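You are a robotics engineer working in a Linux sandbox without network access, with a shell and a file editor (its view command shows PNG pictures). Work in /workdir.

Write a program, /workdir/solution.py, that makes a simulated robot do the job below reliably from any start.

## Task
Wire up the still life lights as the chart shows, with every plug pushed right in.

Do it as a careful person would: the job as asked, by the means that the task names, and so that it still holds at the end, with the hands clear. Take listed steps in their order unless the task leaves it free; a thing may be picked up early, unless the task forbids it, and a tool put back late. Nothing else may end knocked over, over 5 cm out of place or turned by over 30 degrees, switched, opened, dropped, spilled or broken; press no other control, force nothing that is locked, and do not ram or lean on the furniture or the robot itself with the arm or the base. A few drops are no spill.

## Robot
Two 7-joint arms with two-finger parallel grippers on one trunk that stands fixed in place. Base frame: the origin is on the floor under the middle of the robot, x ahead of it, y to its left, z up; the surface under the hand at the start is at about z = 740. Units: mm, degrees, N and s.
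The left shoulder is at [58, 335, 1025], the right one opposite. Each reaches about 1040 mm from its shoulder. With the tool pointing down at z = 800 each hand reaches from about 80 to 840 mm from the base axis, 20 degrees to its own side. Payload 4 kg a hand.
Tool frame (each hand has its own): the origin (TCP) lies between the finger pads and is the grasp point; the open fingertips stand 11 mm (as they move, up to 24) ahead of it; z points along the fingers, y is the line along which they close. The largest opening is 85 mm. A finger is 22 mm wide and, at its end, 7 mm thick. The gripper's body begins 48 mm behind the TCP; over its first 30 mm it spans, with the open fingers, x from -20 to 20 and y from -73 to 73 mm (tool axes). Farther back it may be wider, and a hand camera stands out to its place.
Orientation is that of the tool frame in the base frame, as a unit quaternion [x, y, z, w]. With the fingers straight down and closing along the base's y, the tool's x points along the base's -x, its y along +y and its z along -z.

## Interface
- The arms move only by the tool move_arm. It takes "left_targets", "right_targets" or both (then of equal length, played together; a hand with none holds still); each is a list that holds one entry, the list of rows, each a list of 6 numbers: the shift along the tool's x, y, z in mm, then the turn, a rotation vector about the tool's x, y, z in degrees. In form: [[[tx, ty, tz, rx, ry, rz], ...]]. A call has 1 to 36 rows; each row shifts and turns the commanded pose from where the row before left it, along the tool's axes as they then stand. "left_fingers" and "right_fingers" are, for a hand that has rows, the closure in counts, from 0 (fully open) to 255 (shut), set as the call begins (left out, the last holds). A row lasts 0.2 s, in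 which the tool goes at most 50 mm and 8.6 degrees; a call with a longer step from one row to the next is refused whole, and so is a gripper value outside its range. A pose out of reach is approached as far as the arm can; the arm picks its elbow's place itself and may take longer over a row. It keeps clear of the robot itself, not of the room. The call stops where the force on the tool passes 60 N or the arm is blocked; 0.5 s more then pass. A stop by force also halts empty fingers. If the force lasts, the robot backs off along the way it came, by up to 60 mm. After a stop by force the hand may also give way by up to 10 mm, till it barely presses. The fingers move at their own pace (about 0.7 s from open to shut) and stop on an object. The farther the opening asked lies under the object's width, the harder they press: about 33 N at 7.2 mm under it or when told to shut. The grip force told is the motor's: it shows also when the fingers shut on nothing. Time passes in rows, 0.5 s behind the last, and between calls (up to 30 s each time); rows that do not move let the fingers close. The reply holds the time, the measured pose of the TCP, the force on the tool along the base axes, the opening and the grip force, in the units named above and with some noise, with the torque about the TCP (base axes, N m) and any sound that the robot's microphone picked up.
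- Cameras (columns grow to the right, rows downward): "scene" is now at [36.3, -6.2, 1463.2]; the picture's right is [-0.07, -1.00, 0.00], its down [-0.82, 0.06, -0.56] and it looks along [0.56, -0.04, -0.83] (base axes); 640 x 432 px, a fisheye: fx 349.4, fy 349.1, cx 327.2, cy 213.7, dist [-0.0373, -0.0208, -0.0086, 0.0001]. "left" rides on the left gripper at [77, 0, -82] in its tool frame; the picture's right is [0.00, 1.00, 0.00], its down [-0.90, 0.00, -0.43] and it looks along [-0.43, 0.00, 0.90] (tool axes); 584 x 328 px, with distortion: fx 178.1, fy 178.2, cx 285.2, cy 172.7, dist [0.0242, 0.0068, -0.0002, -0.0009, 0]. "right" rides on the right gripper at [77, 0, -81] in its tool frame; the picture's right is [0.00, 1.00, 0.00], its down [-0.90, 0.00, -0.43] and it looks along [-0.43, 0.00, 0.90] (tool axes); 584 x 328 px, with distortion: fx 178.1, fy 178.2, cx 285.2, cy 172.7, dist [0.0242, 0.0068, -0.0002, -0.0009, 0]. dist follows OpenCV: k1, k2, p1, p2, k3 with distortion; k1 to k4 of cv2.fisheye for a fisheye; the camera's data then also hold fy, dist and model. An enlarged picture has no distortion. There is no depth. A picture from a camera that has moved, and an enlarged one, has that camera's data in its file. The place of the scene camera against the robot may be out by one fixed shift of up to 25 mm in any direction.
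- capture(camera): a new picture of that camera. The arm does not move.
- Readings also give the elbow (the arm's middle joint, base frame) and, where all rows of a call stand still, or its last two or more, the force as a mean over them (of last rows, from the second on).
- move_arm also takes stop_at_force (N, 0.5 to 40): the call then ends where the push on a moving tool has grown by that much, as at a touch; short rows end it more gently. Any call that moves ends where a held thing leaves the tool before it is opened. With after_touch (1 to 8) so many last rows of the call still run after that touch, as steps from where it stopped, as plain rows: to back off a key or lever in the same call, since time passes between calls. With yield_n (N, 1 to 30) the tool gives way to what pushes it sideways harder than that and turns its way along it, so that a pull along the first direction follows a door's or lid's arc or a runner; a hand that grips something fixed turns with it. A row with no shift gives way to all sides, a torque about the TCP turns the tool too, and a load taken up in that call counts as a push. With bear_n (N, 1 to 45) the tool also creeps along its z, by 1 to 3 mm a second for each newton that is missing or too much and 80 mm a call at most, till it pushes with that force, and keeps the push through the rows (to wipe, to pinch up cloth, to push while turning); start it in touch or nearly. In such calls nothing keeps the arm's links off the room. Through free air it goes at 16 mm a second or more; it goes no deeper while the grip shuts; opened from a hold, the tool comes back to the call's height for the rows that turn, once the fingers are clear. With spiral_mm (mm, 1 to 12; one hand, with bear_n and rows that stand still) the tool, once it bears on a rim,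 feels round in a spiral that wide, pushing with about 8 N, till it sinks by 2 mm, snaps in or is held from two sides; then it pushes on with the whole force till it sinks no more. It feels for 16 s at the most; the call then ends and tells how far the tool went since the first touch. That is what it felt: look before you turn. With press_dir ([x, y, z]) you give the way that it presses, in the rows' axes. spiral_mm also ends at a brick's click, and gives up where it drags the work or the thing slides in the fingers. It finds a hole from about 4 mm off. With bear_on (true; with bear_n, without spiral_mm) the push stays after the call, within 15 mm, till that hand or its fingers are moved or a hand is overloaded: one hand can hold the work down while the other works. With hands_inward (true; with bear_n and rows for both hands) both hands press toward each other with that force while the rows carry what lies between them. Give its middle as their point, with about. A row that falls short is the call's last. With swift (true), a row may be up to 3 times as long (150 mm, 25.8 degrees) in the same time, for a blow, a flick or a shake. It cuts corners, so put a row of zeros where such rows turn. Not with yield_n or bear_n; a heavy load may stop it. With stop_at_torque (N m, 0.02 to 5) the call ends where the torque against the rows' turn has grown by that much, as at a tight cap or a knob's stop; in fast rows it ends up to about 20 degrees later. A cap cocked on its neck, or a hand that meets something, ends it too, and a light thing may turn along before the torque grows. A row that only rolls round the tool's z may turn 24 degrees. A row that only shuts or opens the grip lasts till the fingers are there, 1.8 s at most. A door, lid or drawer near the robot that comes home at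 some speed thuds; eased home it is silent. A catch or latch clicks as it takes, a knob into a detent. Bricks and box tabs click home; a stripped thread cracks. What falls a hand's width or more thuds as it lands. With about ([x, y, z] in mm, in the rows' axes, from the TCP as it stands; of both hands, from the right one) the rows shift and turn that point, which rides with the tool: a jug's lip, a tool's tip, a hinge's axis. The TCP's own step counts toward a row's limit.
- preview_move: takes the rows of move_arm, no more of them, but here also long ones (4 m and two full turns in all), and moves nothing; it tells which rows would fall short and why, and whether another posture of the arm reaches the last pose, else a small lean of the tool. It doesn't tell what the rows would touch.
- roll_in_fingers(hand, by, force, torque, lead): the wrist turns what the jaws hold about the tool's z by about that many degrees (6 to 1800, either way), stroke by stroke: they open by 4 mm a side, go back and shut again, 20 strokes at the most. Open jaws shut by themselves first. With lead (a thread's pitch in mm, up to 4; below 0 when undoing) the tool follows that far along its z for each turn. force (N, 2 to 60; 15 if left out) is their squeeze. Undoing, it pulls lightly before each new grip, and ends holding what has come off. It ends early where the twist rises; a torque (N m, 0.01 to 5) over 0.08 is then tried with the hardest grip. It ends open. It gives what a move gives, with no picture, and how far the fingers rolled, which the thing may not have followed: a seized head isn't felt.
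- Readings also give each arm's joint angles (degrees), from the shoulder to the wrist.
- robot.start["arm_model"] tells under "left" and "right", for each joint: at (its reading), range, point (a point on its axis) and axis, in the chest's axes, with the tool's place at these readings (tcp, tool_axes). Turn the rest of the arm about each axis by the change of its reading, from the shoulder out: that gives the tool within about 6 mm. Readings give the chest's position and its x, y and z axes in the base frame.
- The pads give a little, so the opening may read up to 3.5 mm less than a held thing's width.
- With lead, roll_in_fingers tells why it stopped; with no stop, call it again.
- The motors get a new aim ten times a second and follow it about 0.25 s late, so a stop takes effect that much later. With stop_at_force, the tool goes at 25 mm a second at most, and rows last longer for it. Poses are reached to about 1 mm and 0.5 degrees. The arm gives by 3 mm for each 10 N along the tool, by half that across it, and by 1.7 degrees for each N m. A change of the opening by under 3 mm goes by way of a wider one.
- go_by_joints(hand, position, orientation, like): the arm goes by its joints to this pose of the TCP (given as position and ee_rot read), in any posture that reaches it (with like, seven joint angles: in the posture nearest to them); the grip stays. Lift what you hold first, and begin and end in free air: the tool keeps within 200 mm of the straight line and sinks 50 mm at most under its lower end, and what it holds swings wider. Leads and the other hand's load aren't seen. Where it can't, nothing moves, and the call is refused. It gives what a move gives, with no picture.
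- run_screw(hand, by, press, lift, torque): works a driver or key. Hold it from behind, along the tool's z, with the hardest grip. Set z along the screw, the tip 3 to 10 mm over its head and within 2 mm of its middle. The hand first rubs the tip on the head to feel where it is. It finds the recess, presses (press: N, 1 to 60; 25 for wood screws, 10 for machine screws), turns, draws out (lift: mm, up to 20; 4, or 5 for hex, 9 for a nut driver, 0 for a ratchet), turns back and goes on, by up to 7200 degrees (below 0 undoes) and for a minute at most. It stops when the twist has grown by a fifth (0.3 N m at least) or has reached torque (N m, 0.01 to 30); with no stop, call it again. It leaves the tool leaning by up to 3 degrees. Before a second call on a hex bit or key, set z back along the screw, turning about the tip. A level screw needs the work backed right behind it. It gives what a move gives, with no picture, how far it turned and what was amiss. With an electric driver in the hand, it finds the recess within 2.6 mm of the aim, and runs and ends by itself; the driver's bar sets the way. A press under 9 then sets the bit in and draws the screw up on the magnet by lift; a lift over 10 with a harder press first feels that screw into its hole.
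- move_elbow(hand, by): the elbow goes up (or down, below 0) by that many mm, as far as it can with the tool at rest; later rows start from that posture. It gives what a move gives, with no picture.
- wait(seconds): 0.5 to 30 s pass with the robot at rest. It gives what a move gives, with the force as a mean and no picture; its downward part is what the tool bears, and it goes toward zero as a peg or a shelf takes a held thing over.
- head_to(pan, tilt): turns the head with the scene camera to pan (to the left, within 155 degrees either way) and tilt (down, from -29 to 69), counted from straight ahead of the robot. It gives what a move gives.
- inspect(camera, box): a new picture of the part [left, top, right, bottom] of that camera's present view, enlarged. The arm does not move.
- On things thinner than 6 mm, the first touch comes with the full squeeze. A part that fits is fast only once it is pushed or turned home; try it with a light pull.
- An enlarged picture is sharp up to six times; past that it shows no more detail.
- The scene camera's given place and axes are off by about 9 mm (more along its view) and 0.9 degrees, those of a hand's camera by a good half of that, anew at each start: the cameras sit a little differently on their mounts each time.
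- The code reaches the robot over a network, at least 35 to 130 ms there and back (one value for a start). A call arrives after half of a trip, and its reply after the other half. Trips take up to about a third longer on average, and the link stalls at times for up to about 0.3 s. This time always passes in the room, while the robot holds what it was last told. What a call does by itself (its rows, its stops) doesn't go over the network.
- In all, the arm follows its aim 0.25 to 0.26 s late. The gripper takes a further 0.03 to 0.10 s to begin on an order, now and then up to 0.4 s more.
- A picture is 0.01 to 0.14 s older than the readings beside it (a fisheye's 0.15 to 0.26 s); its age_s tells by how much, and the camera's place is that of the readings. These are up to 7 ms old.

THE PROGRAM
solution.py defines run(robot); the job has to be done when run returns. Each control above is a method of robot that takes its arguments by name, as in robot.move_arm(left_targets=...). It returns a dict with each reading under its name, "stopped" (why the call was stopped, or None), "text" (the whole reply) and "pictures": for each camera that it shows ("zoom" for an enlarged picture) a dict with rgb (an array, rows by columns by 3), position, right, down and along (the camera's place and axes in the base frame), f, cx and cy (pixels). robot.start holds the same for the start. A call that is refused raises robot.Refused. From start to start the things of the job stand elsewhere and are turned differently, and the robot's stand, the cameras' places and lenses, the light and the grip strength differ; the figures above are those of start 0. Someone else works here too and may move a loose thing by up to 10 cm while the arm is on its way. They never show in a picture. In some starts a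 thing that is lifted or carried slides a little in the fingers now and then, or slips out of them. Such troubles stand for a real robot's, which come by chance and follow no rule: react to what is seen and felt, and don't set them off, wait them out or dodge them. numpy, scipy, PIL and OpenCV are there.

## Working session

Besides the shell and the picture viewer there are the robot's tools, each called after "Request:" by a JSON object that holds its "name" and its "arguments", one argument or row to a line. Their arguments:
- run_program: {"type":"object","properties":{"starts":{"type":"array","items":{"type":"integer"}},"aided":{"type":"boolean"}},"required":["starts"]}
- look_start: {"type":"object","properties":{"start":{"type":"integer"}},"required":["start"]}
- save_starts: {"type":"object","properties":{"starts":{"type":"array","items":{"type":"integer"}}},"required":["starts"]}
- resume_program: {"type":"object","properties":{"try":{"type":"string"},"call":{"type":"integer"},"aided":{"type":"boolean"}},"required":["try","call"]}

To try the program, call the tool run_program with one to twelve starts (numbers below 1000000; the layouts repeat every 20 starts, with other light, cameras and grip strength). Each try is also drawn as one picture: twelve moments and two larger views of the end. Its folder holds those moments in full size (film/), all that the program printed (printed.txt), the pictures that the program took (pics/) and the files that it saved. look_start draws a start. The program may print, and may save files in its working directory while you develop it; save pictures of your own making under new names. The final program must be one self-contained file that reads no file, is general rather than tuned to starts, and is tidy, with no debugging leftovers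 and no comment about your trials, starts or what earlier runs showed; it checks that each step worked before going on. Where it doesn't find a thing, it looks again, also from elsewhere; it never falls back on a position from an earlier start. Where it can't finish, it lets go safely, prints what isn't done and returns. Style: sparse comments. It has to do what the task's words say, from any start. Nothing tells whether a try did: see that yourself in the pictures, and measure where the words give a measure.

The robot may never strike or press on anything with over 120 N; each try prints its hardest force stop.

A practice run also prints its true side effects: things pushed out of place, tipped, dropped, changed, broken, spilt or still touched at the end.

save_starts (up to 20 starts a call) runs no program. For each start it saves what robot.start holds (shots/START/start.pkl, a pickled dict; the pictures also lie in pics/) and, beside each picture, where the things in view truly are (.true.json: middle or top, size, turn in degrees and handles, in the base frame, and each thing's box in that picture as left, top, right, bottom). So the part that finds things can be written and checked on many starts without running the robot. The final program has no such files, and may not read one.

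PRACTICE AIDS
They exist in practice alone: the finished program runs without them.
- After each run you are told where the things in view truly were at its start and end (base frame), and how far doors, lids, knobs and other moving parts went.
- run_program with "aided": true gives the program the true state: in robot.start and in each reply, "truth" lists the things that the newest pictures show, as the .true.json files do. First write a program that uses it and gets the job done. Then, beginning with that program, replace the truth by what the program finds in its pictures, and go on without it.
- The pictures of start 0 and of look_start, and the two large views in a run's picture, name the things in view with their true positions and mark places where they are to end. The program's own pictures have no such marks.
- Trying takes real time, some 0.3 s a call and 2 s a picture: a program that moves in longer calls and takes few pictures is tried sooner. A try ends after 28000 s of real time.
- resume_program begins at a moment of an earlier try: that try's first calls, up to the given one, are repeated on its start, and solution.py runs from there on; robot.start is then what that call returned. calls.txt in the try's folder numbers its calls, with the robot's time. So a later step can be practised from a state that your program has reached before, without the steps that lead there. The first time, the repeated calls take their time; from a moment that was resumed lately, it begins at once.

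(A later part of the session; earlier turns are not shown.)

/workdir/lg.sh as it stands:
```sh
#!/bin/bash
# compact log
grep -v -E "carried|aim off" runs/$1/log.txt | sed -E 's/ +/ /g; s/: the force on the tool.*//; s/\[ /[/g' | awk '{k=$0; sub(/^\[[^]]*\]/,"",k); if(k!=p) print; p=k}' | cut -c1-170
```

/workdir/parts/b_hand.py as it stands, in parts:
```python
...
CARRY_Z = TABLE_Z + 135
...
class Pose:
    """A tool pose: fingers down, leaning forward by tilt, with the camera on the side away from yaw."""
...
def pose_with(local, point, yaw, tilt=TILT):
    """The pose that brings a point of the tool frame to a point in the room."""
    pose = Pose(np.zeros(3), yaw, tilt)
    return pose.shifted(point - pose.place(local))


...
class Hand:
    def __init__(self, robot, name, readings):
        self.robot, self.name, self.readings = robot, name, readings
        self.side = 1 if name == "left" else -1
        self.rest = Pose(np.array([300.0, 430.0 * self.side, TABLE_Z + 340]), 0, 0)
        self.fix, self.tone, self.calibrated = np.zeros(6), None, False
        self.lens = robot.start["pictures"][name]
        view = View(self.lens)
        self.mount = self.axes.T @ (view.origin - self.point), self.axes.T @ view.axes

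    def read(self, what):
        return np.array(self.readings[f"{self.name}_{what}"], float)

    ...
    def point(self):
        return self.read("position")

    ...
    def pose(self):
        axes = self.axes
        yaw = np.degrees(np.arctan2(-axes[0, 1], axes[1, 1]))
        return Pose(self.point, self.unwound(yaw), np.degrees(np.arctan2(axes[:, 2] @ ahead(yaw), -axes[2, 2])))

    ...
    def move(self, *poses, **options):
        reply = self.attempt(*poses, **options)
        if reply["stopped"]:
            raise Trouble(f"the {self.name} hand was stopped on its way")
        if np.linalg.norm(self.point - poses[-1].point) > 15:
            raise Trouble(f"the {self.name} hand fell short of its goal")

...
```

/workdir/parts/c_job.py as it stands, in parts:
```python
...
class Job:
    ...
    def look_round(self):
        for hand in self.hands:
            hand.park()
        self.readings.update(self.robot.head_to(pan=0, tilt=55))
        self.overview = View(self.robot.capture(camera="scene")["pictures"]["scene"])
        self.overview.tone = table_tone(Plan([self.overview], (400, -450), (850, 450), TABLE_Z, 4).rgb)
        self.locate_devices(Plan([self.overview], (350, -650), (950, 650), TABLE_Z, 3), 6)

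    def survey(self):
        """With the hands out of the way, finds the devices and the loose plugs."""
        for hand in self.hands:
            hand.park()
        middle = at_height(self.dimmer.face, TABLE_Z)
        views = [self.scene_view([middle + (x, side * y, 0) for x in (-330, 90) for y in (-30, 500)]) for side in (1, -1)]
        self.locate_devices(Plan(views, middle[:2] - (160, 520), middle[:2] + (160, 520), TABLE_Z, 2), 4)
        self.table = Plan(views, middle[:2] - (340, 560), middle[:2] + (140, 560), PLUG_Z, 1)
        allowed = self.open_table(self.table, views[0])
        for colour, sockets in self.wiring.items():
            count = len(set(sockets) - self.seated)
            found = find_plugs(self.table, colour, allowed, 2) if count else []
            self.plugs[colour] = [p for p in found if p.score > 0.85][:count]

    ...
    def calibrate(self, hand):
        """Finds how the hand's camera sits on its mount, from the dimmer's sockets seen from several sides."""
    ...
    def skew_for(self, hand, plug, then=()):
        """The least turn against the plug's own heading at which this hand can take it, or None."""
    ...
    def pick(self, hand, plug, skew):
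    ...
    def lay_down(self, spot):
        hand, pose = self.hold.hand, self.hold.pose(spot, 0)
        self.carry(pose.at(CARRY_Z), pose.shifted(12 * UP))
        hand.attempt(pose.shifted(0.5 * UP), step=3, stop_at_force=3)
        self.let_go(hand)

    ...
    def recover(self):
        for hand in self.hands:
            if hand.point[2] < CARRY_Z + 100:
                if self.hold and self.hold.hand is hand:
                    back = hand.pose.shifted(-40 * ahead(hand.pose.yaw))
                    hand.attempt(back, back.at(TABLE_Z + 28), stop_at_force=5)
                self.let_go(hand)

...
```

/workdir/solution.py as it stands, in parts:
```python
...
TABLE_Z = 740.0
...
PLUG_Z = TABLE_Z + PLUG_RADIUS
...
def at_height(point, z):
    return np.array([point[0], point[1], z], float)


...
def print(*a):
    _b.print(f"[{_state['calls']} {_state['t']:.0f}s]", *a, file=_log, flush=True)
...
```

View /workdir/tmp/a.png

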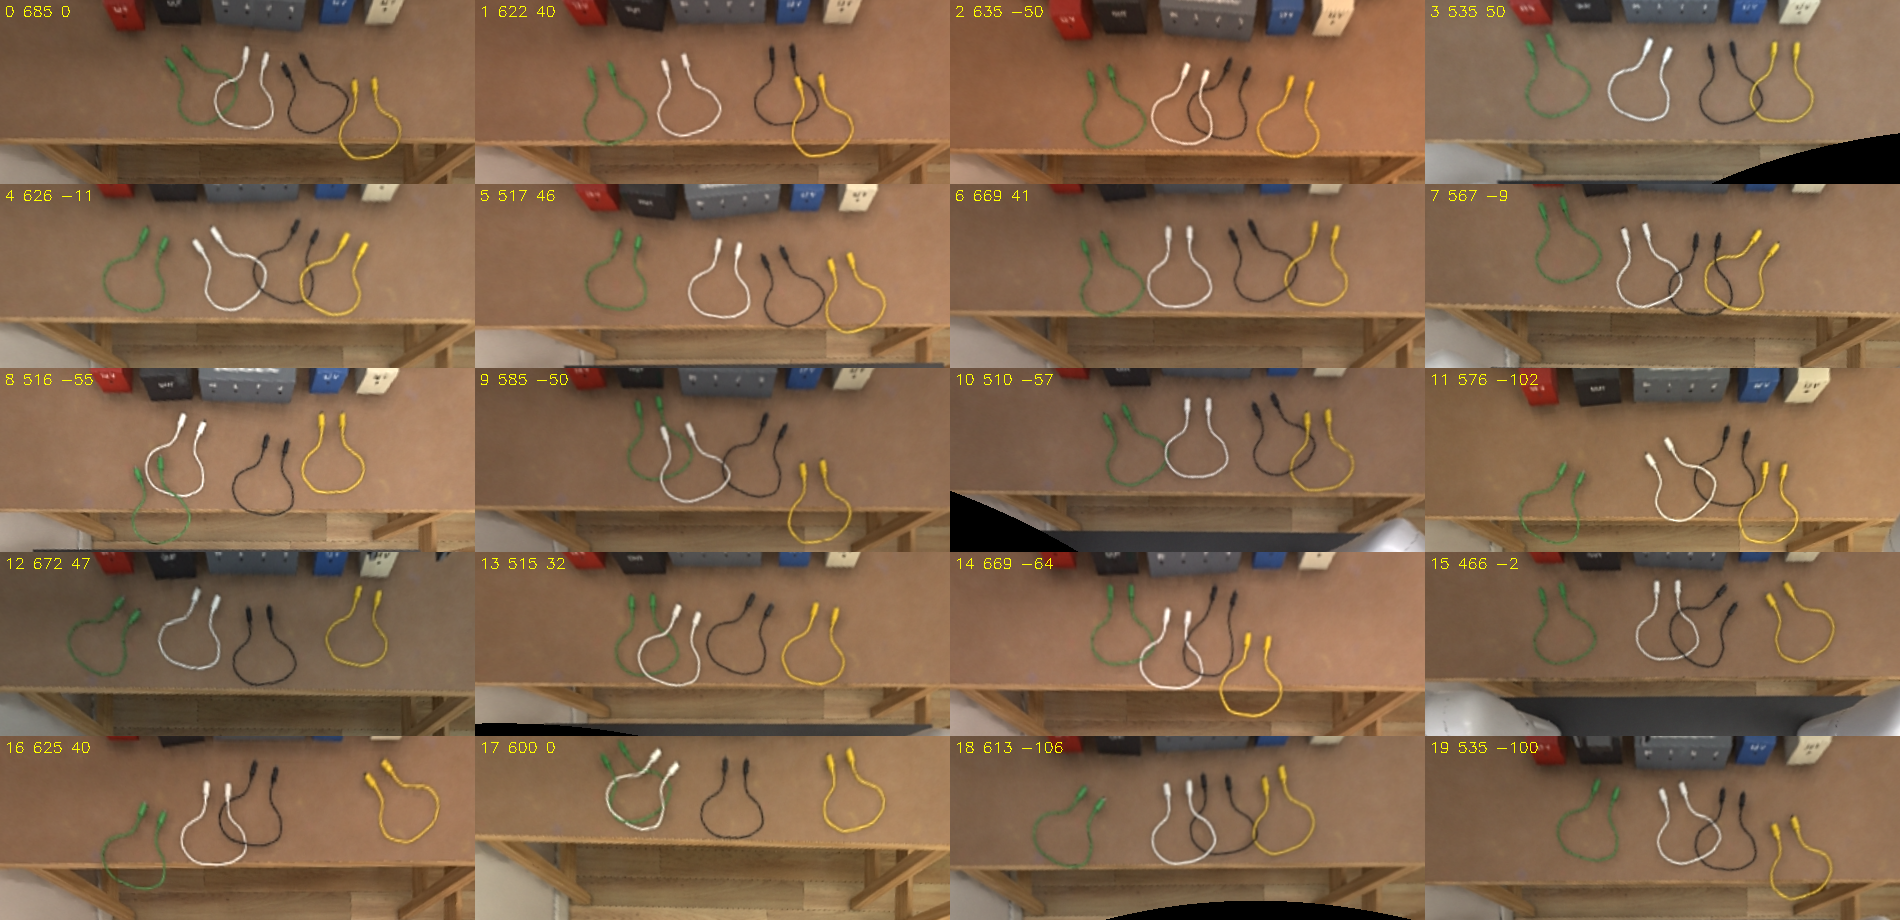

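View /workdir/runs/010_start27/film.png

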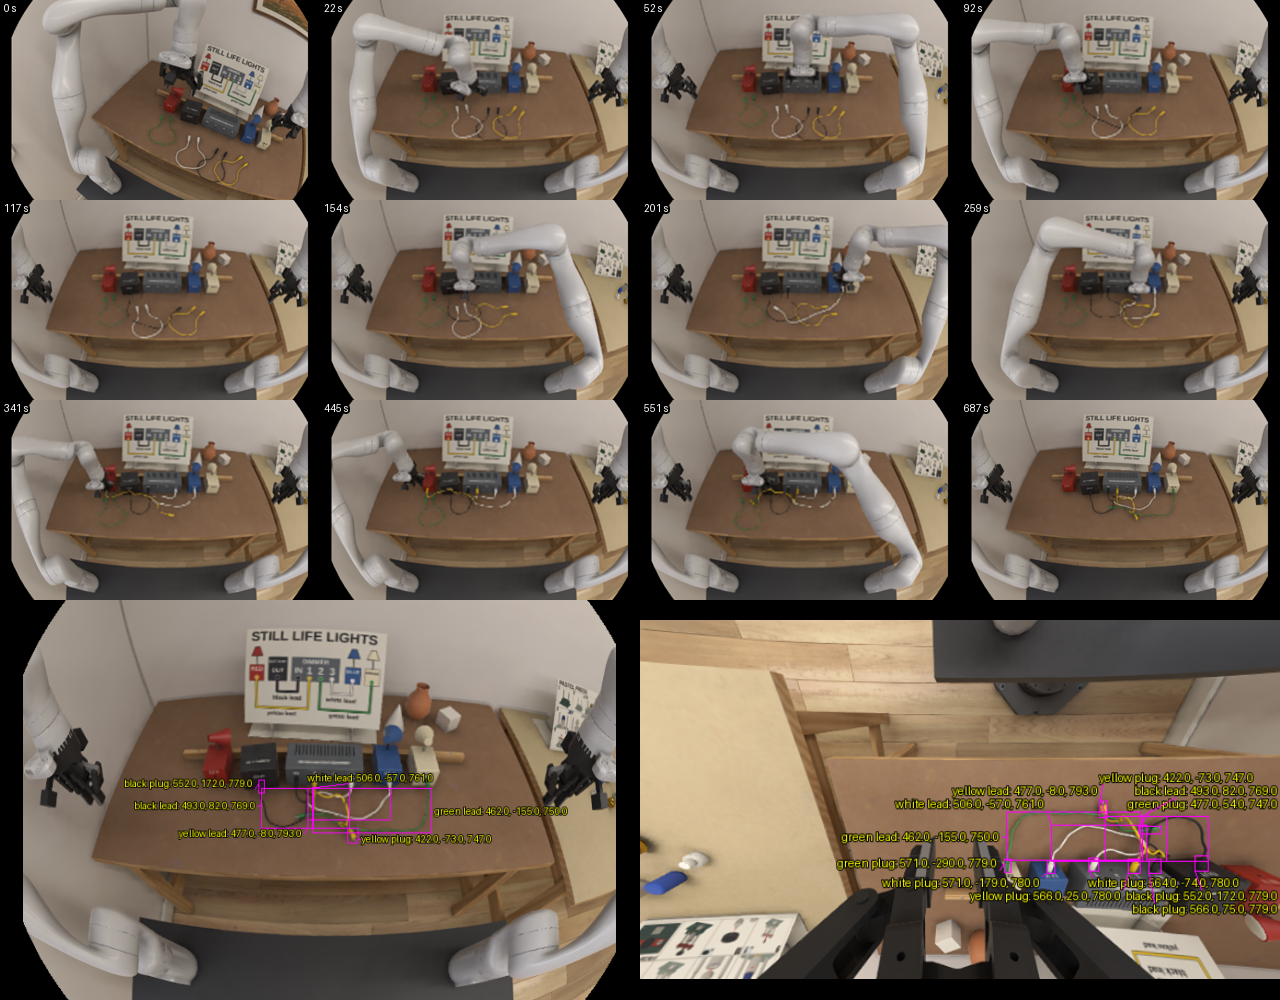

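```bash
cd /workdir && cat > mk.py <<'EOF'
import sys
extra=[a for a in sys.argv[1:] if a.startswith('x_')]
parts=['a_vision','b_hand','c_job']+extra+([] if 'final' in sys.argv else ['z_dev'])
src=''.join(open(f'parts/{p}.py').read() for p in parts)
compile(src,'solution.py','exec'); open('solution.py','w').write(src)
EOF
python - <<'EOF'
import re
p='/workdir/parts/b_hand.py'; s=open(p).read()
s=s.replace("self.rest = Pose(np.array([300.0, 430.0 * self.side, TABLE_Z + 340]), 0, 0)","self.rest = Pose(np.array([390.0, 300.0 if self.side > 0 else -400.0, TABLE_Z + 400]), 0, 15)")
open(p,'w').write(s)
EOF
cat > parts/x_lift.py <<'EOF'


def _show(job, colour, tag):
    r = job.robot.capture(camera="scene")
    o = job.dimmer.face * [1, 1, 0]
    T = [t for t in r.get("truth", []) if t["name"] == colour + " plug"]
    print(tag, [(np.array(t["centre"]) - o, t["yaw"] + 90, t["tilt"]) for t in T], "elbows", job.hands[0].read("elbow"), job.hands[1].read("elbow"))

def _hang(hold, point, tilt=70):
    yaw = np.degrees(np.arctan2(point[1] - 335 * hold.hand.side, point[0] - 58))
    return pose_with(hold.centre, np.array(point, float), yaw * min(1, tilt / 70), tilt)

def run(robot):
    job = Job(robot)
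    job.look_round(); job.survey()
    hand = job.hands[1]
    job.calibrate(hand); job.survey()
    o = job.dimmer.face * [1, 1, 0]
    for colour, ya, yb in (("yellow", -560, -630), ("black", -400, -470), ("black", 190, 75), ("yellow", 300, 25)):
        try:
            plug = min(job.plugs[colour], key=lambda p: p.centre[1])
            job.pick(hand, plug, job.skew_for(hand, plug))
            hold = job.hold
            _show(job, colour, "picked")
            top = _hang(hold, at_height(o + (-100, plug.centre[1] - o[1] - 30, 0), 1290))
            hand.move(top, step=25)
            _show(job, colour, "top")
            hand.move(_hang(hold, o + (-50, ya, 1290)), step=25)
            _show(job, colour, "over")
            robot.wait(seconds=1.5)
            _show(job, colour, "over")
            hand.move(_hang(hold, o + (-50, ya, 1250)), _hang(hold, o + (-120, ya, 1200)), step=15)
            _show(job, colour, "touch")
            hand.move(_hang(hold, o + (-230, ya, 1070), 45), step=15)
            _show(job, colour, "back")
            hand.move(hold.pose(o + (-100, yb, CARRY_Z - 20), 0), step=15)
            _show(job, colour, "low")
            job.lay_down(o + (-90, yb, PLUG_Z))
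            job.survey()
            _show(job, colour, "laid")
        except Trouble as t:
            print("TROUBLE", t); job.recover(); job.survey()
EOF
sed -i 's/self.table = Plan(views, middle\[:2\] - (340, 560), middle\[:2\] + (140, 560), PLUG_Z, 1)/self.table = Plan(views, middle[:2] - (340, 700), middle[:2] + (-10, 560), PLUG_Z, 1)/; s/for y in (-30, 500)\]) for side in (1, -1)\]/for y in (-30, 600 - 100 * side)]) for side in (1, -1)]/' parts/c_job.py
python mk.py x_lift
```

```text
(no output)
```

Request:
{"name": "run_program", "arguments": {
  "starts": [0,27,31,35],
  "aided": true
}}

```text
start 0: the program ran to its end; ended at 264 s after 148 calls; force stops 0; side effects: yellow lead b is still touched; picture: runs/011_start0/film.png
truly, at the start (base frame, mm): green lead middle [513.0, 130.0, 742.0]; green plug middle [584.0, 214.0, 746.0], turned -54.0 degrees; green plug middle [613.0, 173.0, 746.0], turned -48.0 degrees; white lead middle [497.0, 35.0, 744.0]; white plug middle [609.0, 33.0, 746.0], turned -100.0 degrees; white plug middle [595.0, -14.0, 746.0], turned -106.0 degrees; black lead middle [488.0, -139.0, 742.0]; black plug middle [570.0, -65.0, 746.0], turned -61.0 degrees; black plug middle [594.0, -109.0, 746.0], turned -61.0 degrees; yellow lead middle [425.0, -266.0, 740.0]; yellow plug middle [528.0, -230.0, 746.0], turned -84.0 degrees; yellow plug middle [533.0, -278.0, 746.0], turned -84.0 degrees; cream spotlight middle [749.0, -290.0, 807.0], turned -90.0 degrees; red spotlight middle [732.0, 306.0, 807.0], turned -89.0 degrees; blue spotlight middle [750.0, -185.0, 807.0], turned -90.0 degrees; battery pack middle [735.0, 190.0, 782.0], turned -90.0 degrees
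truly, at the end (base frame, mm): green lead middle [512.0, 130.0, 742.0]; green plug middle [584.0, 215.0, 747.0], turned -55.0 degrees; green plug middle [613.0, 173.0, 747.0], turned -49.0 degrees; white lead middle [497.0, 35.0, 744.0]; white plug middle [610.0, 33.0, 747.0], turned -100.0 degrees; white plug middle [595.0, -14.0, 746.0], turned -106.0 degrees; black lead middle [463.0, 61.0, 746.0]; black plug middle [531.0, 156.0, 747.0], turned -47.0 degrees; black plug middle [584.0, 82.0, 748.0], turned -77.0 degrees; yellow lead middle [325.0, -341.0, 945.0]; yellow plug middle [306.0, -213.0, 765.0], turned 85.0 degrees; yellow plug middle [401.0, -400.0, 1121.0], turned -90.0 degrees

start 27: the program ran to its end; ended at 252 s after 141 calls; force stops 0; side effects: yellow lead b is still touched; picture: runs/011_start27/film.png
truly, at the start (base frame, mm): green lead middle [430.0, 265.0, 742.0]; green plug middle [525.0, 321.0, 746.0], turned -73.0 degrees; green plug middle [540.0, 273.0, 746.0], turned -73.0 degrees; white lead middle [375.0, 76.0, 744.0]; white plug middle [471.0, 130.0, 746.0], turned -74.0 degrees; white plug middle [484.0, 82.0, 746.0], turned -74.0 degrees; black lead middle [356.0, -47.0, 743.0]; black plug middle [464.0, -33.0, 746.0], turned -97.0 degrees; black plug middle [462.0, -84.0, 747.0], turned -99.0 degrees; yellow lead middle [375.0, -129.0, 743.0]; yellow plug middle [477.0, -173.0, 746.0], turned -125.0 degrees; yellow plug middle [447.0, -214.0, 746.0], turned -127.0 degrees; cream spotlight middle [649.0, -290.0, 807.0], turned -90.0 degrees; blue spotlight middle [649.0, -183.0, 807.0], turned -89.0 degrees; battery pack middle [617.0, 181.0, 782.0], turned -83.0 degrees; lamp dimmer middle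 [629.0, -1.0, 777.0], turned -91.0 degrees
truly, at the end (base frame, mm): green lead middle [430.0, 265.0, 742.0]; green plug middle [525.0, 321.0, 746.0], turned -73.0 degrees; green plug middle [540.0, 273.0, 746.0], turned -73.0 degrees; white lead middle [400.0, 27.0, 742.0]; white plug middle [472.0, 126.0, 747.0], turned -50.0 degrees; white plug middle [490.0, 69.0, 747.0], turned -48.0 degrees; black lead middle [360.0, 160.0, 746.0]; black plug middle [469.0, 89.0, 748.0], turned -125.0 degrees; black plug middle [417.0, 173.0, 747.0], turned -73.0 degrees; yellow lead middle [312.0, -436.0, 956.0]; yellow plug middle [315.0, -370.0, 761.0], turned 84.0 degrees; yellow plug middle [393.0, -401.0, 1127.0], turned -90.0 degrees; red spotlight middle [644.0, 304.0, 807.0], turned -89.0 degrees; battery pack middle [617.0, 181.0, 782.0], turned -83.0 degrees

start 31: the program ran to its end; ended at 272 s after 151 calls; force stops 0; side effects: none; picture: runs/011_start31/film.png
truly, at the start (base frame, mm): green lead middle [314.0, 202.0, 739.0]; green plug middle [420.0, 175.0, 746.0], turned -117.0 degrees; green plug middle [398.0, 132.0, 746.0], turned -117.0 degrees; white lead middle [371.0, -115.0, 744.0]; white plug middle [443.0, -36.0, 746.0], turned -57.0 degrees; white plug middle [482.0, -80.0, 746.0], turned -61.0 degrees; black lead middle [400.0, -216.0, 742.0]; black plug middle [510.0, -216.0, 746.0], turned -103.0 degrees; black plug middle [498.0, -265.0, 746.0], turned -103.0 degrees; yellow lead middle [315.0, -319.0, 737.0]; yellow plug middle [424.0, -309.0, 746.0], turned -94.0 degrees; yellow plug middle [420.0, -353.0, 746.0], turned -99.0 degrees; blue spotlight middle [650.0, -284.0, 807.0], turned -90.0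 degrees; cream spotlight middle [649.0, -390.0, 807.0], turned -90.0 degrees; battery pack middle [626.0, 88.0, 782.0], turned -85.0 degrees; red spotlight middle [637.0, 215.0, 807.0], turned -86.0 degrees
truly, at the end (base frame, mm): green lead middle [314.0, 202.0, 739.0]; green plug middle [420.0, 175.0, 746.0], turned -117.0 degrees; green plug middle [398.0, 132.0, 747.0], turned -117.0 degrees; white lead middle [372.0, -119.0, 742.0]; white plug middle [445.0, -46.0, 747.0], turned -61.0 degrees; white plug middle [482.0, -80.0, 746.0], turned -61.0 degrees; black lead middle [365.0, -29.0, 746.0]; black plug middle [437.0, 66.0, 747.0], turned -43.0 degrees; black plug middle [492.0, -23.0, 747.0], turned -86.0 degrees; yellow lead middle [372.0, -12.0, 749.0]; yellow plug middle [445.0, 133.0, 747.0], turned -32.0 degrees; yellow plug middle [496.0, -74.0, 759.0], turned -101.0 degrees; red spotlight middle [637.0, 215.0, 807.0], turned -86.0 degrees; cream spotlight middle [649.0, -390.0, 807.0], turned -90.0 degrees

start 35: the program ran to its end; ended at 90 s after 52 calls; force stops 0; side effects: none; picture: runs/011_start35/film.png
truly, at the start (base frame, mm): green lead middle [308.0, 279.0, 742.0]; green plug middle [407.0, 328.0, 746.0], turned -77.0 degrees; green plug middle [418.0, 279.0, 746.0], turned -77.0 degrees; white lead middle [315.0, 27.0, 742.0]; white plug middle [422.0, 52.0, 746.0], turned -91.0 degrees; white plug middle [423.0, 2.0, 746.0], turned -90.0 degrees; black lead middle [310.0, -48.0, 744.0]; black plug middle [414.0, -103.0, 746.0], turned -131.0 degrees; black plug middle [370.0, -129.0, 746.0], turned -123.0 degrees; yellow lead middle [315.0, -300.0, 742.0]; yellow plug middle [392.0, -221.0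, 746.0], turned -58.0 degrees; yellow plug middle [418.0, -263.0, 746.0], turned -58.0 degrees; battery pack middle [516.0, 188.0, 782.0], turned -90.0 degrees; blue spotlight middle [550.0, -184.0, 807.0], turned -90.0 degrees; cream spotlight middle [549.0, -290.0, 807.0], turned -90.0 degrees; red spotlight middle [546.0, 303.0, 807.0], turned -90.0 degrees
truly, at the end (base frame, mm): green lead middle [308.0, 279.0, 742.0]; green plug middle [407.0, 328.0, 746.0], turned -77.0 degrees; green plug middle [418.0, 279.0, 746.0], turned -77.0 degrees; white lead middle [315.0, 27.0, 742.0]; white plug middle [422.0, 52.0, 746.0], turned -91.0 degrees; white plug middle [423.0, 2.0, 746.0], turned -90.0 degrees; black lead middle [310.0, -48.0, 744.0]; black plug middle [414.0, -103.0, 746.0], turned -131.0 degrees; black plug middle [370.0, -129.0, 746.0], turned -123.0 degrees; yellow lead middle [236.0, -632.0, 741.0]; yellow plug middle [300.0, -581.0, 747.0], turned -82.0 degrees; yellow plug middle [382.0, -633.0, 746.0], turned -90.0 degrees; red spotlight middle [546.0, 303.0, 807.0], turned -90.0 degrees; battery pack middle [516.0, 188.0, 782.0], turned -90.0 degrees; cream spotlight middle [549.0, -290.0, 807.0], turned -90.0 degrees; blue spotlight middle [550.0, -184.0, 807.0], turned -90.0 degrees
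CRASH
```

```bash
cd /workdir; for s in 0 31 35; do echo == $s; ./lg.sh 011_start$s | sed 's/array//g' | grep -v -E "clutter|grasp off" | cut -c1-190; done
```

```text
== 0
[16 26s] calib 4 [4.5 -0.6 4.6 -0.3 -0.2 0.1] [676.5 2. 780. ] -5.8 0.18
[24 38s] plug [535. -277.6 746.2] yaw 6.5 pitch -1.9 misfit 0.01
[32 53s] picked [(([-148.5, -230. , 747. ]), 6.0, 90), (([-140.5, -279. , 854. ]), 6.0, 91)] elbows [-3. 333.7 1441.2] [297.4 -493.9 1329.3]
[34 58s] top [(([-131.5, -313. , 842. ]), 180.0, 11), (([-101.5, -304. , 1290. ]), -5.0, 150)] elbows [-3. 333.7 1441.2] [-3.1 -485.1 1413.9]
[36 61s] over [(([-96.5, -514. , 844. ]), 156.0, 6), (([-52.5, -561. , 1288. ]), -29.0, 150)] elbows [-3. 333.7 1441.2] [19.5 -460.4 1425.3]
[38 64s] over [(([-86.5, -542. , 841. ]), 156.0, 9), (([-52.5, -561. , 1288. ]), -29.0, 150)] elbows [-3. 333.7 1441.2] [19.5 -460.4 1425.3]
[40 67s] touch [(([-137.5, -587. , 761. ]), 151.0, 21), (([-120.5, -561. , 1201. ]), -32.0, 150)] elbows [-3. 333.7 1441.2] [-21.2 -428.7 1425.9]
[42 70s] back [(([-166.5, -587. , 752. ]), 129.0, 63), (([-231.5, -558. , 1069. ]), -24.0, 125)] elbows [-3. 333.7 1441.2] [-79.5 -532.8 1368.2]
[44 75s] low [(([-174.5, -602. , 747. ]), 1.0, 90), (([-100.5, -630. , 854. ]), -1.0, 91)] elbows [-3. 333.7 1441.2] [209. -670.3 1224.1]
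[52 88s] laid [(([-173.5, -602. , 747. ]), 1.0, 90), (([-92.5, -630. , 746. ]), 1.0, 90)] elbows [-3. 333.7 1441.2] [27.8 -531. 1391.6]
[57 97s] plug [595. -108.4 746.7] yaw 28.7 pitch -0.8 misfit 0.03
[66 112s] picked [(([-106.5, -66. , 747. ]), 29.0, 90), (([-83.5, -110. , 855. ]), 29.0, 90)] elbows [-3. 333.7 1441.2] [393.3 -399.7 1274.6]
[68 117s] top [(([-159.5, -231. , 846. ]), 215.0, 21), (([-101.5, -139. , 1287. ]), 19.0, 150)] elbows [-3. 333.7 1441.2] [53.7 -464.7 1422.7]
[70 120s] over [(([-93.5, -420. , 839. ]), 178.0, 15), (([-50.5, -400. , 1290. ]), -9.0, 150)] elbows [-3. 333.7 1441.2] [21.6 -471.2 1421.1]
[72 123s] over [(([-59.5, -347. , 845. ]), 174.0, 6), (([-50.5, -400. , 1290. ]), -9.0, 150)] elbows [-3. 333.7 1441.2] [21.6 -471.2 1421.1]
[74 126s] touch [(([-161.5, -412. , 762. ]), 170.0, 19), (([-120.5, -402. , 1199. ]), -9.0, 150)] elbows [-3. 333.7 1441.2] [-26.7 -480.2 1410.5]
[76 129s] back [(([-183.5, -417. , 752. ]), 138.0, 63), (([-230.5, -399. , 1068. ]), -8.0, 125)] elbows [-3. 333.7 1441.2] [-42.3 -545. 1374. ]
[78 134s] low [(([-185.5, -434. , 747. ]), 14.0, 90), (([-101.5, -470. , 856. ]), 0.0, 91)] elbows [-3. 333.7 1441.2] [249.3 -611.6 1271. ]
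[86 147s] laid [(([-185.5, -435. , 747. ]), 14.0, 90), (([-91.5, -469. , 746. ]), 3.0, 90)] elbows [-3. 333.7 1441.2] [29.7 -538.7 1390.3]
[91 155s] plug [586.4 -467. 746.6] yaw 3.3 pitch -0.3 misfit 0.06
[99 170s] picked [(([-185.5, -434. , 747. ]), 14.0, 90), (([-91.5, -469. , 857. ]), 3.0, 90)] elbows [-3. 333.7 1441.2] [257.7 -615.7 1269.1]
[101 174s] top [(([-120.5, -550. , 837. ]), 170.0, 21), (([-102.5, -494. , 1285. ]), -17.0, 150)] elbows [-3. 333.7 1441.2] [-30.5 -469. 1412.8]
[103 182s] over [(([-59.5, 89. , 849. ]), 236.0, 20), (([-47.5, 189. , 1292. ]), 43.0, 150)] elbows [-3. 333.7 1441.2] [295.9 -315.9 1374.8]
[105 184s] over [(([-60.5, 155. , 841. ]), 229.0, 13), (([-47.5, 189. , 1292. ]), 43.0, 150)] elbows [-3. 333.7 1441.2] [295.9 -315.9 1374.8]
[107 187s] touch [(([-132.5, 184. , 762. ]), 224.0, 13), (([-121.5, 190. , 1198. ]), 47.0, 150)] elbows [-3. 333.7 1441.2] [259.9 -324.6 1396.1]
[109 190s] back [(([-148.5, 175. , 752. ]), 164.0, 63), (([-232.5, 188. , 1069. ]), 34.0, 125)] elbows [-3. 333.7 1441.2] [260.7 -249.7 1384.2]
[111 195s] low [(([-145.5, 154. , 747. ]), 43.0, 90), (([-101.5, 77. , 854. ]), 0.0, 90)] elbows [-3. 333.7 1441.2] [403.3 -209.2 1238. ]
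[113 203s] > stopped in row 7 (right hand)
[119 210s] laid [(([-144.5, 154. , 747. ]), 43.0, 90), (([-91.5, 79. , 748. ]), 11.0, 83)] elbows [-3. 333.7 1441.2] [48.8 -563.4 1373.9]
[124 218s] plug [585.5 -627.6 747.1] yaw 1.0 pitch -3.1 misfit 0.08
[134 235s] picked [(([-173.5, -602. , 747. ]), 1.0, 90), (([-92.5, -628. , 854. ]), 1.0, 90)] elbows [-3. 333.7 1441.2] [216.8 -692.8 1164. ]
[136 240s] top [(([-131.5, -676. , 841. ]), 155.0, 16), (([-100.5, -654. , 1289. ]), -31.0, 150)] elbows [-3. 333.7 1441.2] [20.9 -600. 1343.9]
[139 249s] over [(([-62.5, 262. , 845. ]), 235.0, 12), (([-51.5, 299. , 1293. ]), 48.0, 150)] elbows [-3. 333.7 1441.2] [348.5 -224.3 1313.6]
[141 251s] over [(([-67.5, 307. , 846. ]), 231.0, 10), (([-51.5, 299. , 1293. ]), 48.0, 150)] elbows [-3. 333.7 1441.2] [348.5 -224.3 1313.6]
[143 254s] touch [(([-130.5, 254. , 762. ]), 233.0, 16), (([-118.5, 300. , 1198. ]), 52.0, 150)] elbows [-3. 333.7 1441.2] [343.5 -256. 1327.3]
[144 258s] TROUBLE the right hand fell short of its goal
[145 259s] > stopped in row 3 (left hand): the arm was blocked (hand on the other a
== 31
[16 24s] calib 4 [1.9 -4.5 -1.8 -0.2 0.4 0.2] [584. -99.7 780. ] -0.2 0.15
[24 36s] plug [420.4 -353. 745.7] yaw -9.3 pitch -2.1 misfit 0.07
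[32 51s] picked [(([-160. , -208.3, 747. ]), -4.0, 90), (([-166. , -253.3, 854. ]), -10.0, 90)] elbows [-2.7 334. 1440.9] [218.8 -584.6 1318.2]
[34 56s] top [(([-127. , -288.3, 842. ]), 170.0, 12), (([-99. , -279.3, 1290. ]), -15.0, 153)] elbows [-2.7 334. 1440.9] [-1.3 -602.8 1341.8]
[36 60s] over [(([-77. , -548.3, 839. ]), 140.0, 11), (([-51. , -559.3, 1289. ]), -44.0, 159)] elbows [-2.7 334. 1440.9] [-0.8 -617.3 1326.4]
[38 62s] over [(([-86. , -532.3, 840. ]), 141.0, 10), (([-51. , -559.3, 1289. ]), -44.0, 159)] elbows [-2.7 334. 1440.9] [-0.8 -617.3 1326.4]
[40 65s] touch [(([-128. , -565.3, 762. ]), 134.0, 16), (([-122. , -558.3, 1201. ]), -49.0, 158)] elbows [-2.7 334. 1440.9] [-54.1 -617.2 1307.8]
[42 68s] back [(([-152. , -568.3, 752. ]), 128.0, 63), (([-231. , -559.3, 1070. ]), -38.0, 134)] elbows [-2.7 334. 1440.9] [-135.9 -642.4 1224.8]
[43 73s] > right hand out of reach, approached as far as the arm can: row 18 (row
[44 73s] low [(([-151. , -584.3, 747. ]), 10.0, 90), (([-105. , -626.3, 864. ]), -3.0, 100)] elbows [-2.7 334. 1440.9] [128.1 -745.4 1048. ]
[45 74s] > right hand out of reach, approached as far as the arm can: row 1 (row 
[45 74s] TROUBLE the right hand fell short of its goal
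[56 95s] plug [498.2 -264.7 746.7] yaw -13.7 pitch -0.5 misfit 0.08
[64 109s] picked [(([-74. , -116.3, 747. ]), -14.0, 90), (([-85. , -165.3, 855. ]), -14.0, 90)] elbows [-2.7 334. 1440.9] [334.4 -530.8 1274. ]
[66 114s] top [(([-186. , -253.3, 847. ]), 200.0, 19), (([-99. , -194.3, 1291. ]), 7.0, 149)] elbows [-2.7 334. 1440.9] [109.3 -618.5 1322.6]
[68 117s] over [(([-7. , -268.3, 872. ]), 158.0, 13), (([-50. , -399.3, 1291. ]), -18.0, 150)] elbows [-2.7 334. 1440.9] [69.7 -646.7 1303.3]
[70 119s] over [(([-107. , -446.3, 844. ]), 170.0, 21), (([-50. , -400.3, 1291. ]), -18.0, 150)] elbows [-2.7 334. 1440.9] [69.7 -646.7 1303.3]
[72 122s] touch [(([-140. , -353.3, 763. ]), 155.0, 6), (([-120. , -399.3, 1200. ]), -21.0, 149)] elbows [-2.7 334. 1440.9] [27.6 -654.9 1288.3]
[74 126s] back [(([-162. , -362.3, 752. ]), 144.0, 63), (([-231. , -400.3, 1071. ]), -18.0, 125)] elbows [-3.8 331.7 1442.1] [-23.1 -691.1 1229.1]
[76 131s] low [(([-159. , -380.3, 747. ]), 37.0, 90), (([-99. , -469.3, 855. ]), 0.0, 90)] elbows [-3.8 331.7 1442.1] [166.7 -730.6 1088.8]
[84 144s] laid [(([-159. , -380.3, 747. ]), 37.0, 90), (([-90. , -469.3, 747. ]), 7.0, 90)] elbows [-3.8 331.7 1442.1] [123.5 -622.2 1319.1]
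[89 152s] plug [493.2 -568.7 748.4] yaw 6.8 pitch -1.1 misfit 0.06
[96 165s] picked [(([-159. , -380.3, 747. ]), 37.0, 90), (([-91. , -468.3, 854. ]), 7.0, 90)] elbows [-3.8 331.7 1442.1] [167. -728.3 1113.5]
[98 170s] top [(([-120. , -553.3, 844. ]), 149.0, 22), (([-101. , -495.3, 1291. ]), -34.0, 150)] elbows [-3.8 331.7 1442.1] [2.7 -644.7 1300.2]
[100 176s] over [(([-69. , 148.7, 841. ]), 225.0, 13), (([-47. , 190.7, 1291. ]), 39.0, 149)] elbows [-3.8 331.7 1442.1] [232. -427. 1396.7]
[102 178s] over [(([-58. , 137.7, 842. ]), 225.0, 16), (([-47. , 190.7, 1291. ]), 39.0, 149)] elbows [-3.8 331.7 1442.1] [232. -427. 1396.7]
[104 181s] touch [(([-137. , 192.7, 762. ]), 224.0, 12), (([-121. , 187.7, 1199. ]), 43.0, 149)] elbows [-3.8 331.7 1442.1] [216.4 -434.4 1403. ]
[106 185s] back [(([-154. , 184.7, 752. ]), 163.0, 63), (([-230. , 190.7, 1070. ]), 34.0, 124)] elbows [-3.8 331.7 1442.1] [194. -334. 1426.4]
[108 190s] low [(([-147. , 165.7, 747. ]), 48.0, 90), (([-100. , 75.7, 855. ]), 0.0, 90)] elbows [-3.8 331.7 1442.1] [378.1 -312.7 1302.4]
[116 204s] laid [(([-147. , 165.7, 747. ]), 47.0, 90), (([-92. , 75.7, 747. ]), 3.0, 90)] elbows [-3.8 331.7 1442.1] [87.5 -597.6 1348.1]
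[123 214s] plug [447.2 -726. 745.9] yaw 8.1 pitch -2.0 misfit 0.07
[130 227s] picked [(([-151. , -584.3, 747. ]), 10.0, 90), (([-137. , -627.3, 855. ]), -7.0, 90)] elbows [-3.8 331.7 1442.1] [93.5 -745.5 1070.9]
[132 232s] top [(([-132. , -651.3, 843. ]), 136.0, 15), (([-97. , -649.3, 1291. ]), -49.0, 150)] elbows [-3.8 331.7 1442.1] [27.8 -682.9 1252. ]
[135 241s] over [(([-67. , 274.7, 845. ]), 228.0, 11), (([-51. , 299.7, 1292. ]), 42.0, 150)] elbows [-3.8 331.7 1442.1] [315.4 -343.5 1358.1]
[137 243s] over [(([-66. , 272.7, 845. ]), 228.0, 11), (([-51. , 299.7, 1292. ]), 42.0, 150)] elbows [-3.8 331.7 1442.1] [315.4 -343.5 1358.1]
[139 246s] touch [(([-132. , 268.7, 762. ]), 231.0, 14), (([-120. , 301.7, 1201. ]), 47.0, 150)] elbows [-3.8 331.7 1442.1] [319.6 -356.2 1354.8]
[141 250s] back [(([-148. , 256.7, 752. ]), 164.0, 64), (([-230. , 298.7, 1070. ]), 36.0, 125)] elbows [-3.8 331.7 1442.1] [290.7 -240.2 1365.8]
[143 256s] low [(([-141. , 234.7, 747. ]), 52.0, 90), (([-99. , 26.7, 854. ]), 0.0, 90)] elbows [-3.8 331.7 1442.1] [393.2 -368.5 1281.1]
[145 262s] > stopped in row 2 (right hand)
[151 269s] laid [(([-139. , 232.7, 747. ]), 58.0, 90), (([-88. , 25.7, 759. ]), -11.0, 91)] elbows [-3.8 331.7 1442.1] [113.8 -623.1 1323.2]
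== 35
[16 26s] calib 4 [-3.1 7.3 -9.9 0.7 -0.1 -1. ] [469.7 -1.2 780. ] -3.2 0.15
[24 38s] plug [418.4 -262.6 745.8] yaw 32.9 pitch -1.7 misfit 0.07
[28 46s] > stopped in row 7 (right hand)
[32 52s] picked [(([-78.7, -218.8, 747. ]), 31.0, 90), (([-51.7, -261.8, 856. ]), 32.0, 90)] elbows [-5.6 328.7 1440.7] [241.4 -533.7 1344.9]
[34 57s] top [(([-119.7, -307.8, 841. ]), 191.0, 12), (([-99.7, -293.8, 1290. ]), 6.0, 150)] elbows [-5.6 328.7 1440.7] [-122.6 -578.6 1313.7]
[36 61s] over [(([-80.7, -525.8, 842. ]), 153.0, 8), (([-49.7, -559.8, 1289. ]), -33.0, 150)] elbows [-5.6 328.7 1440.7] [-142.5 -485.6 1356.3]
[38 63s] over [(([-88.7, -526.8, 843. ]), 153.0, 8), (([-49.7, -559.8, 1289. ]), -33.0, 150)] elbows [-5.6 328.7 1440.7] [-142.5 -485.6 1356.3]
[40 66s] touch [(([-141.7, -561.8, 762. ]), 141.0, 17), (([-119.7, -557.8, 1201. ]), -39.0, 150)] elbows [-5.6 328.7 1440.7] [-195.7 -469.2 1330.4]
[42 70s] back [(([-166.7, -563.8, 752. ]), 132.0, 63), (([-230.7, -561.8, 1072. ]), -34.0, 125)] elbows [-5.6 328.7 1440.7] [-248.8 -528.3 1230.6]
[44 74s] low [(([-170.7, -580.8, 747. ]), 8.0, 90), (([-100.7, -626.8, 854. ]), 0.0, 91)] elbows [-5.6 328.7 1440.7] [4. -720.1 1168.9]
[46 82s] > stopped in row 6 (right hand)
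[52 88s] laid [(([-169.7, -579.8, 747. ]), 8.0, 90), (([-87.7, -631.8, 746. ]), 0.0, 90)] elbows [-5.6 328.7 1440.7] [70.2 -580.6 1361.2]
[52 88s] Traceback (most recent call last):
 File "solution.py", line 933, in run
 _run(_Spy(robot))
 ~~~~^^^^^^^^^^^^^
 File "solution.py", line 883, in run
 plug = min(job.plugs[colour], key=lambda p: p.centre[1])
ValueError: min() iterable argument is empty
```

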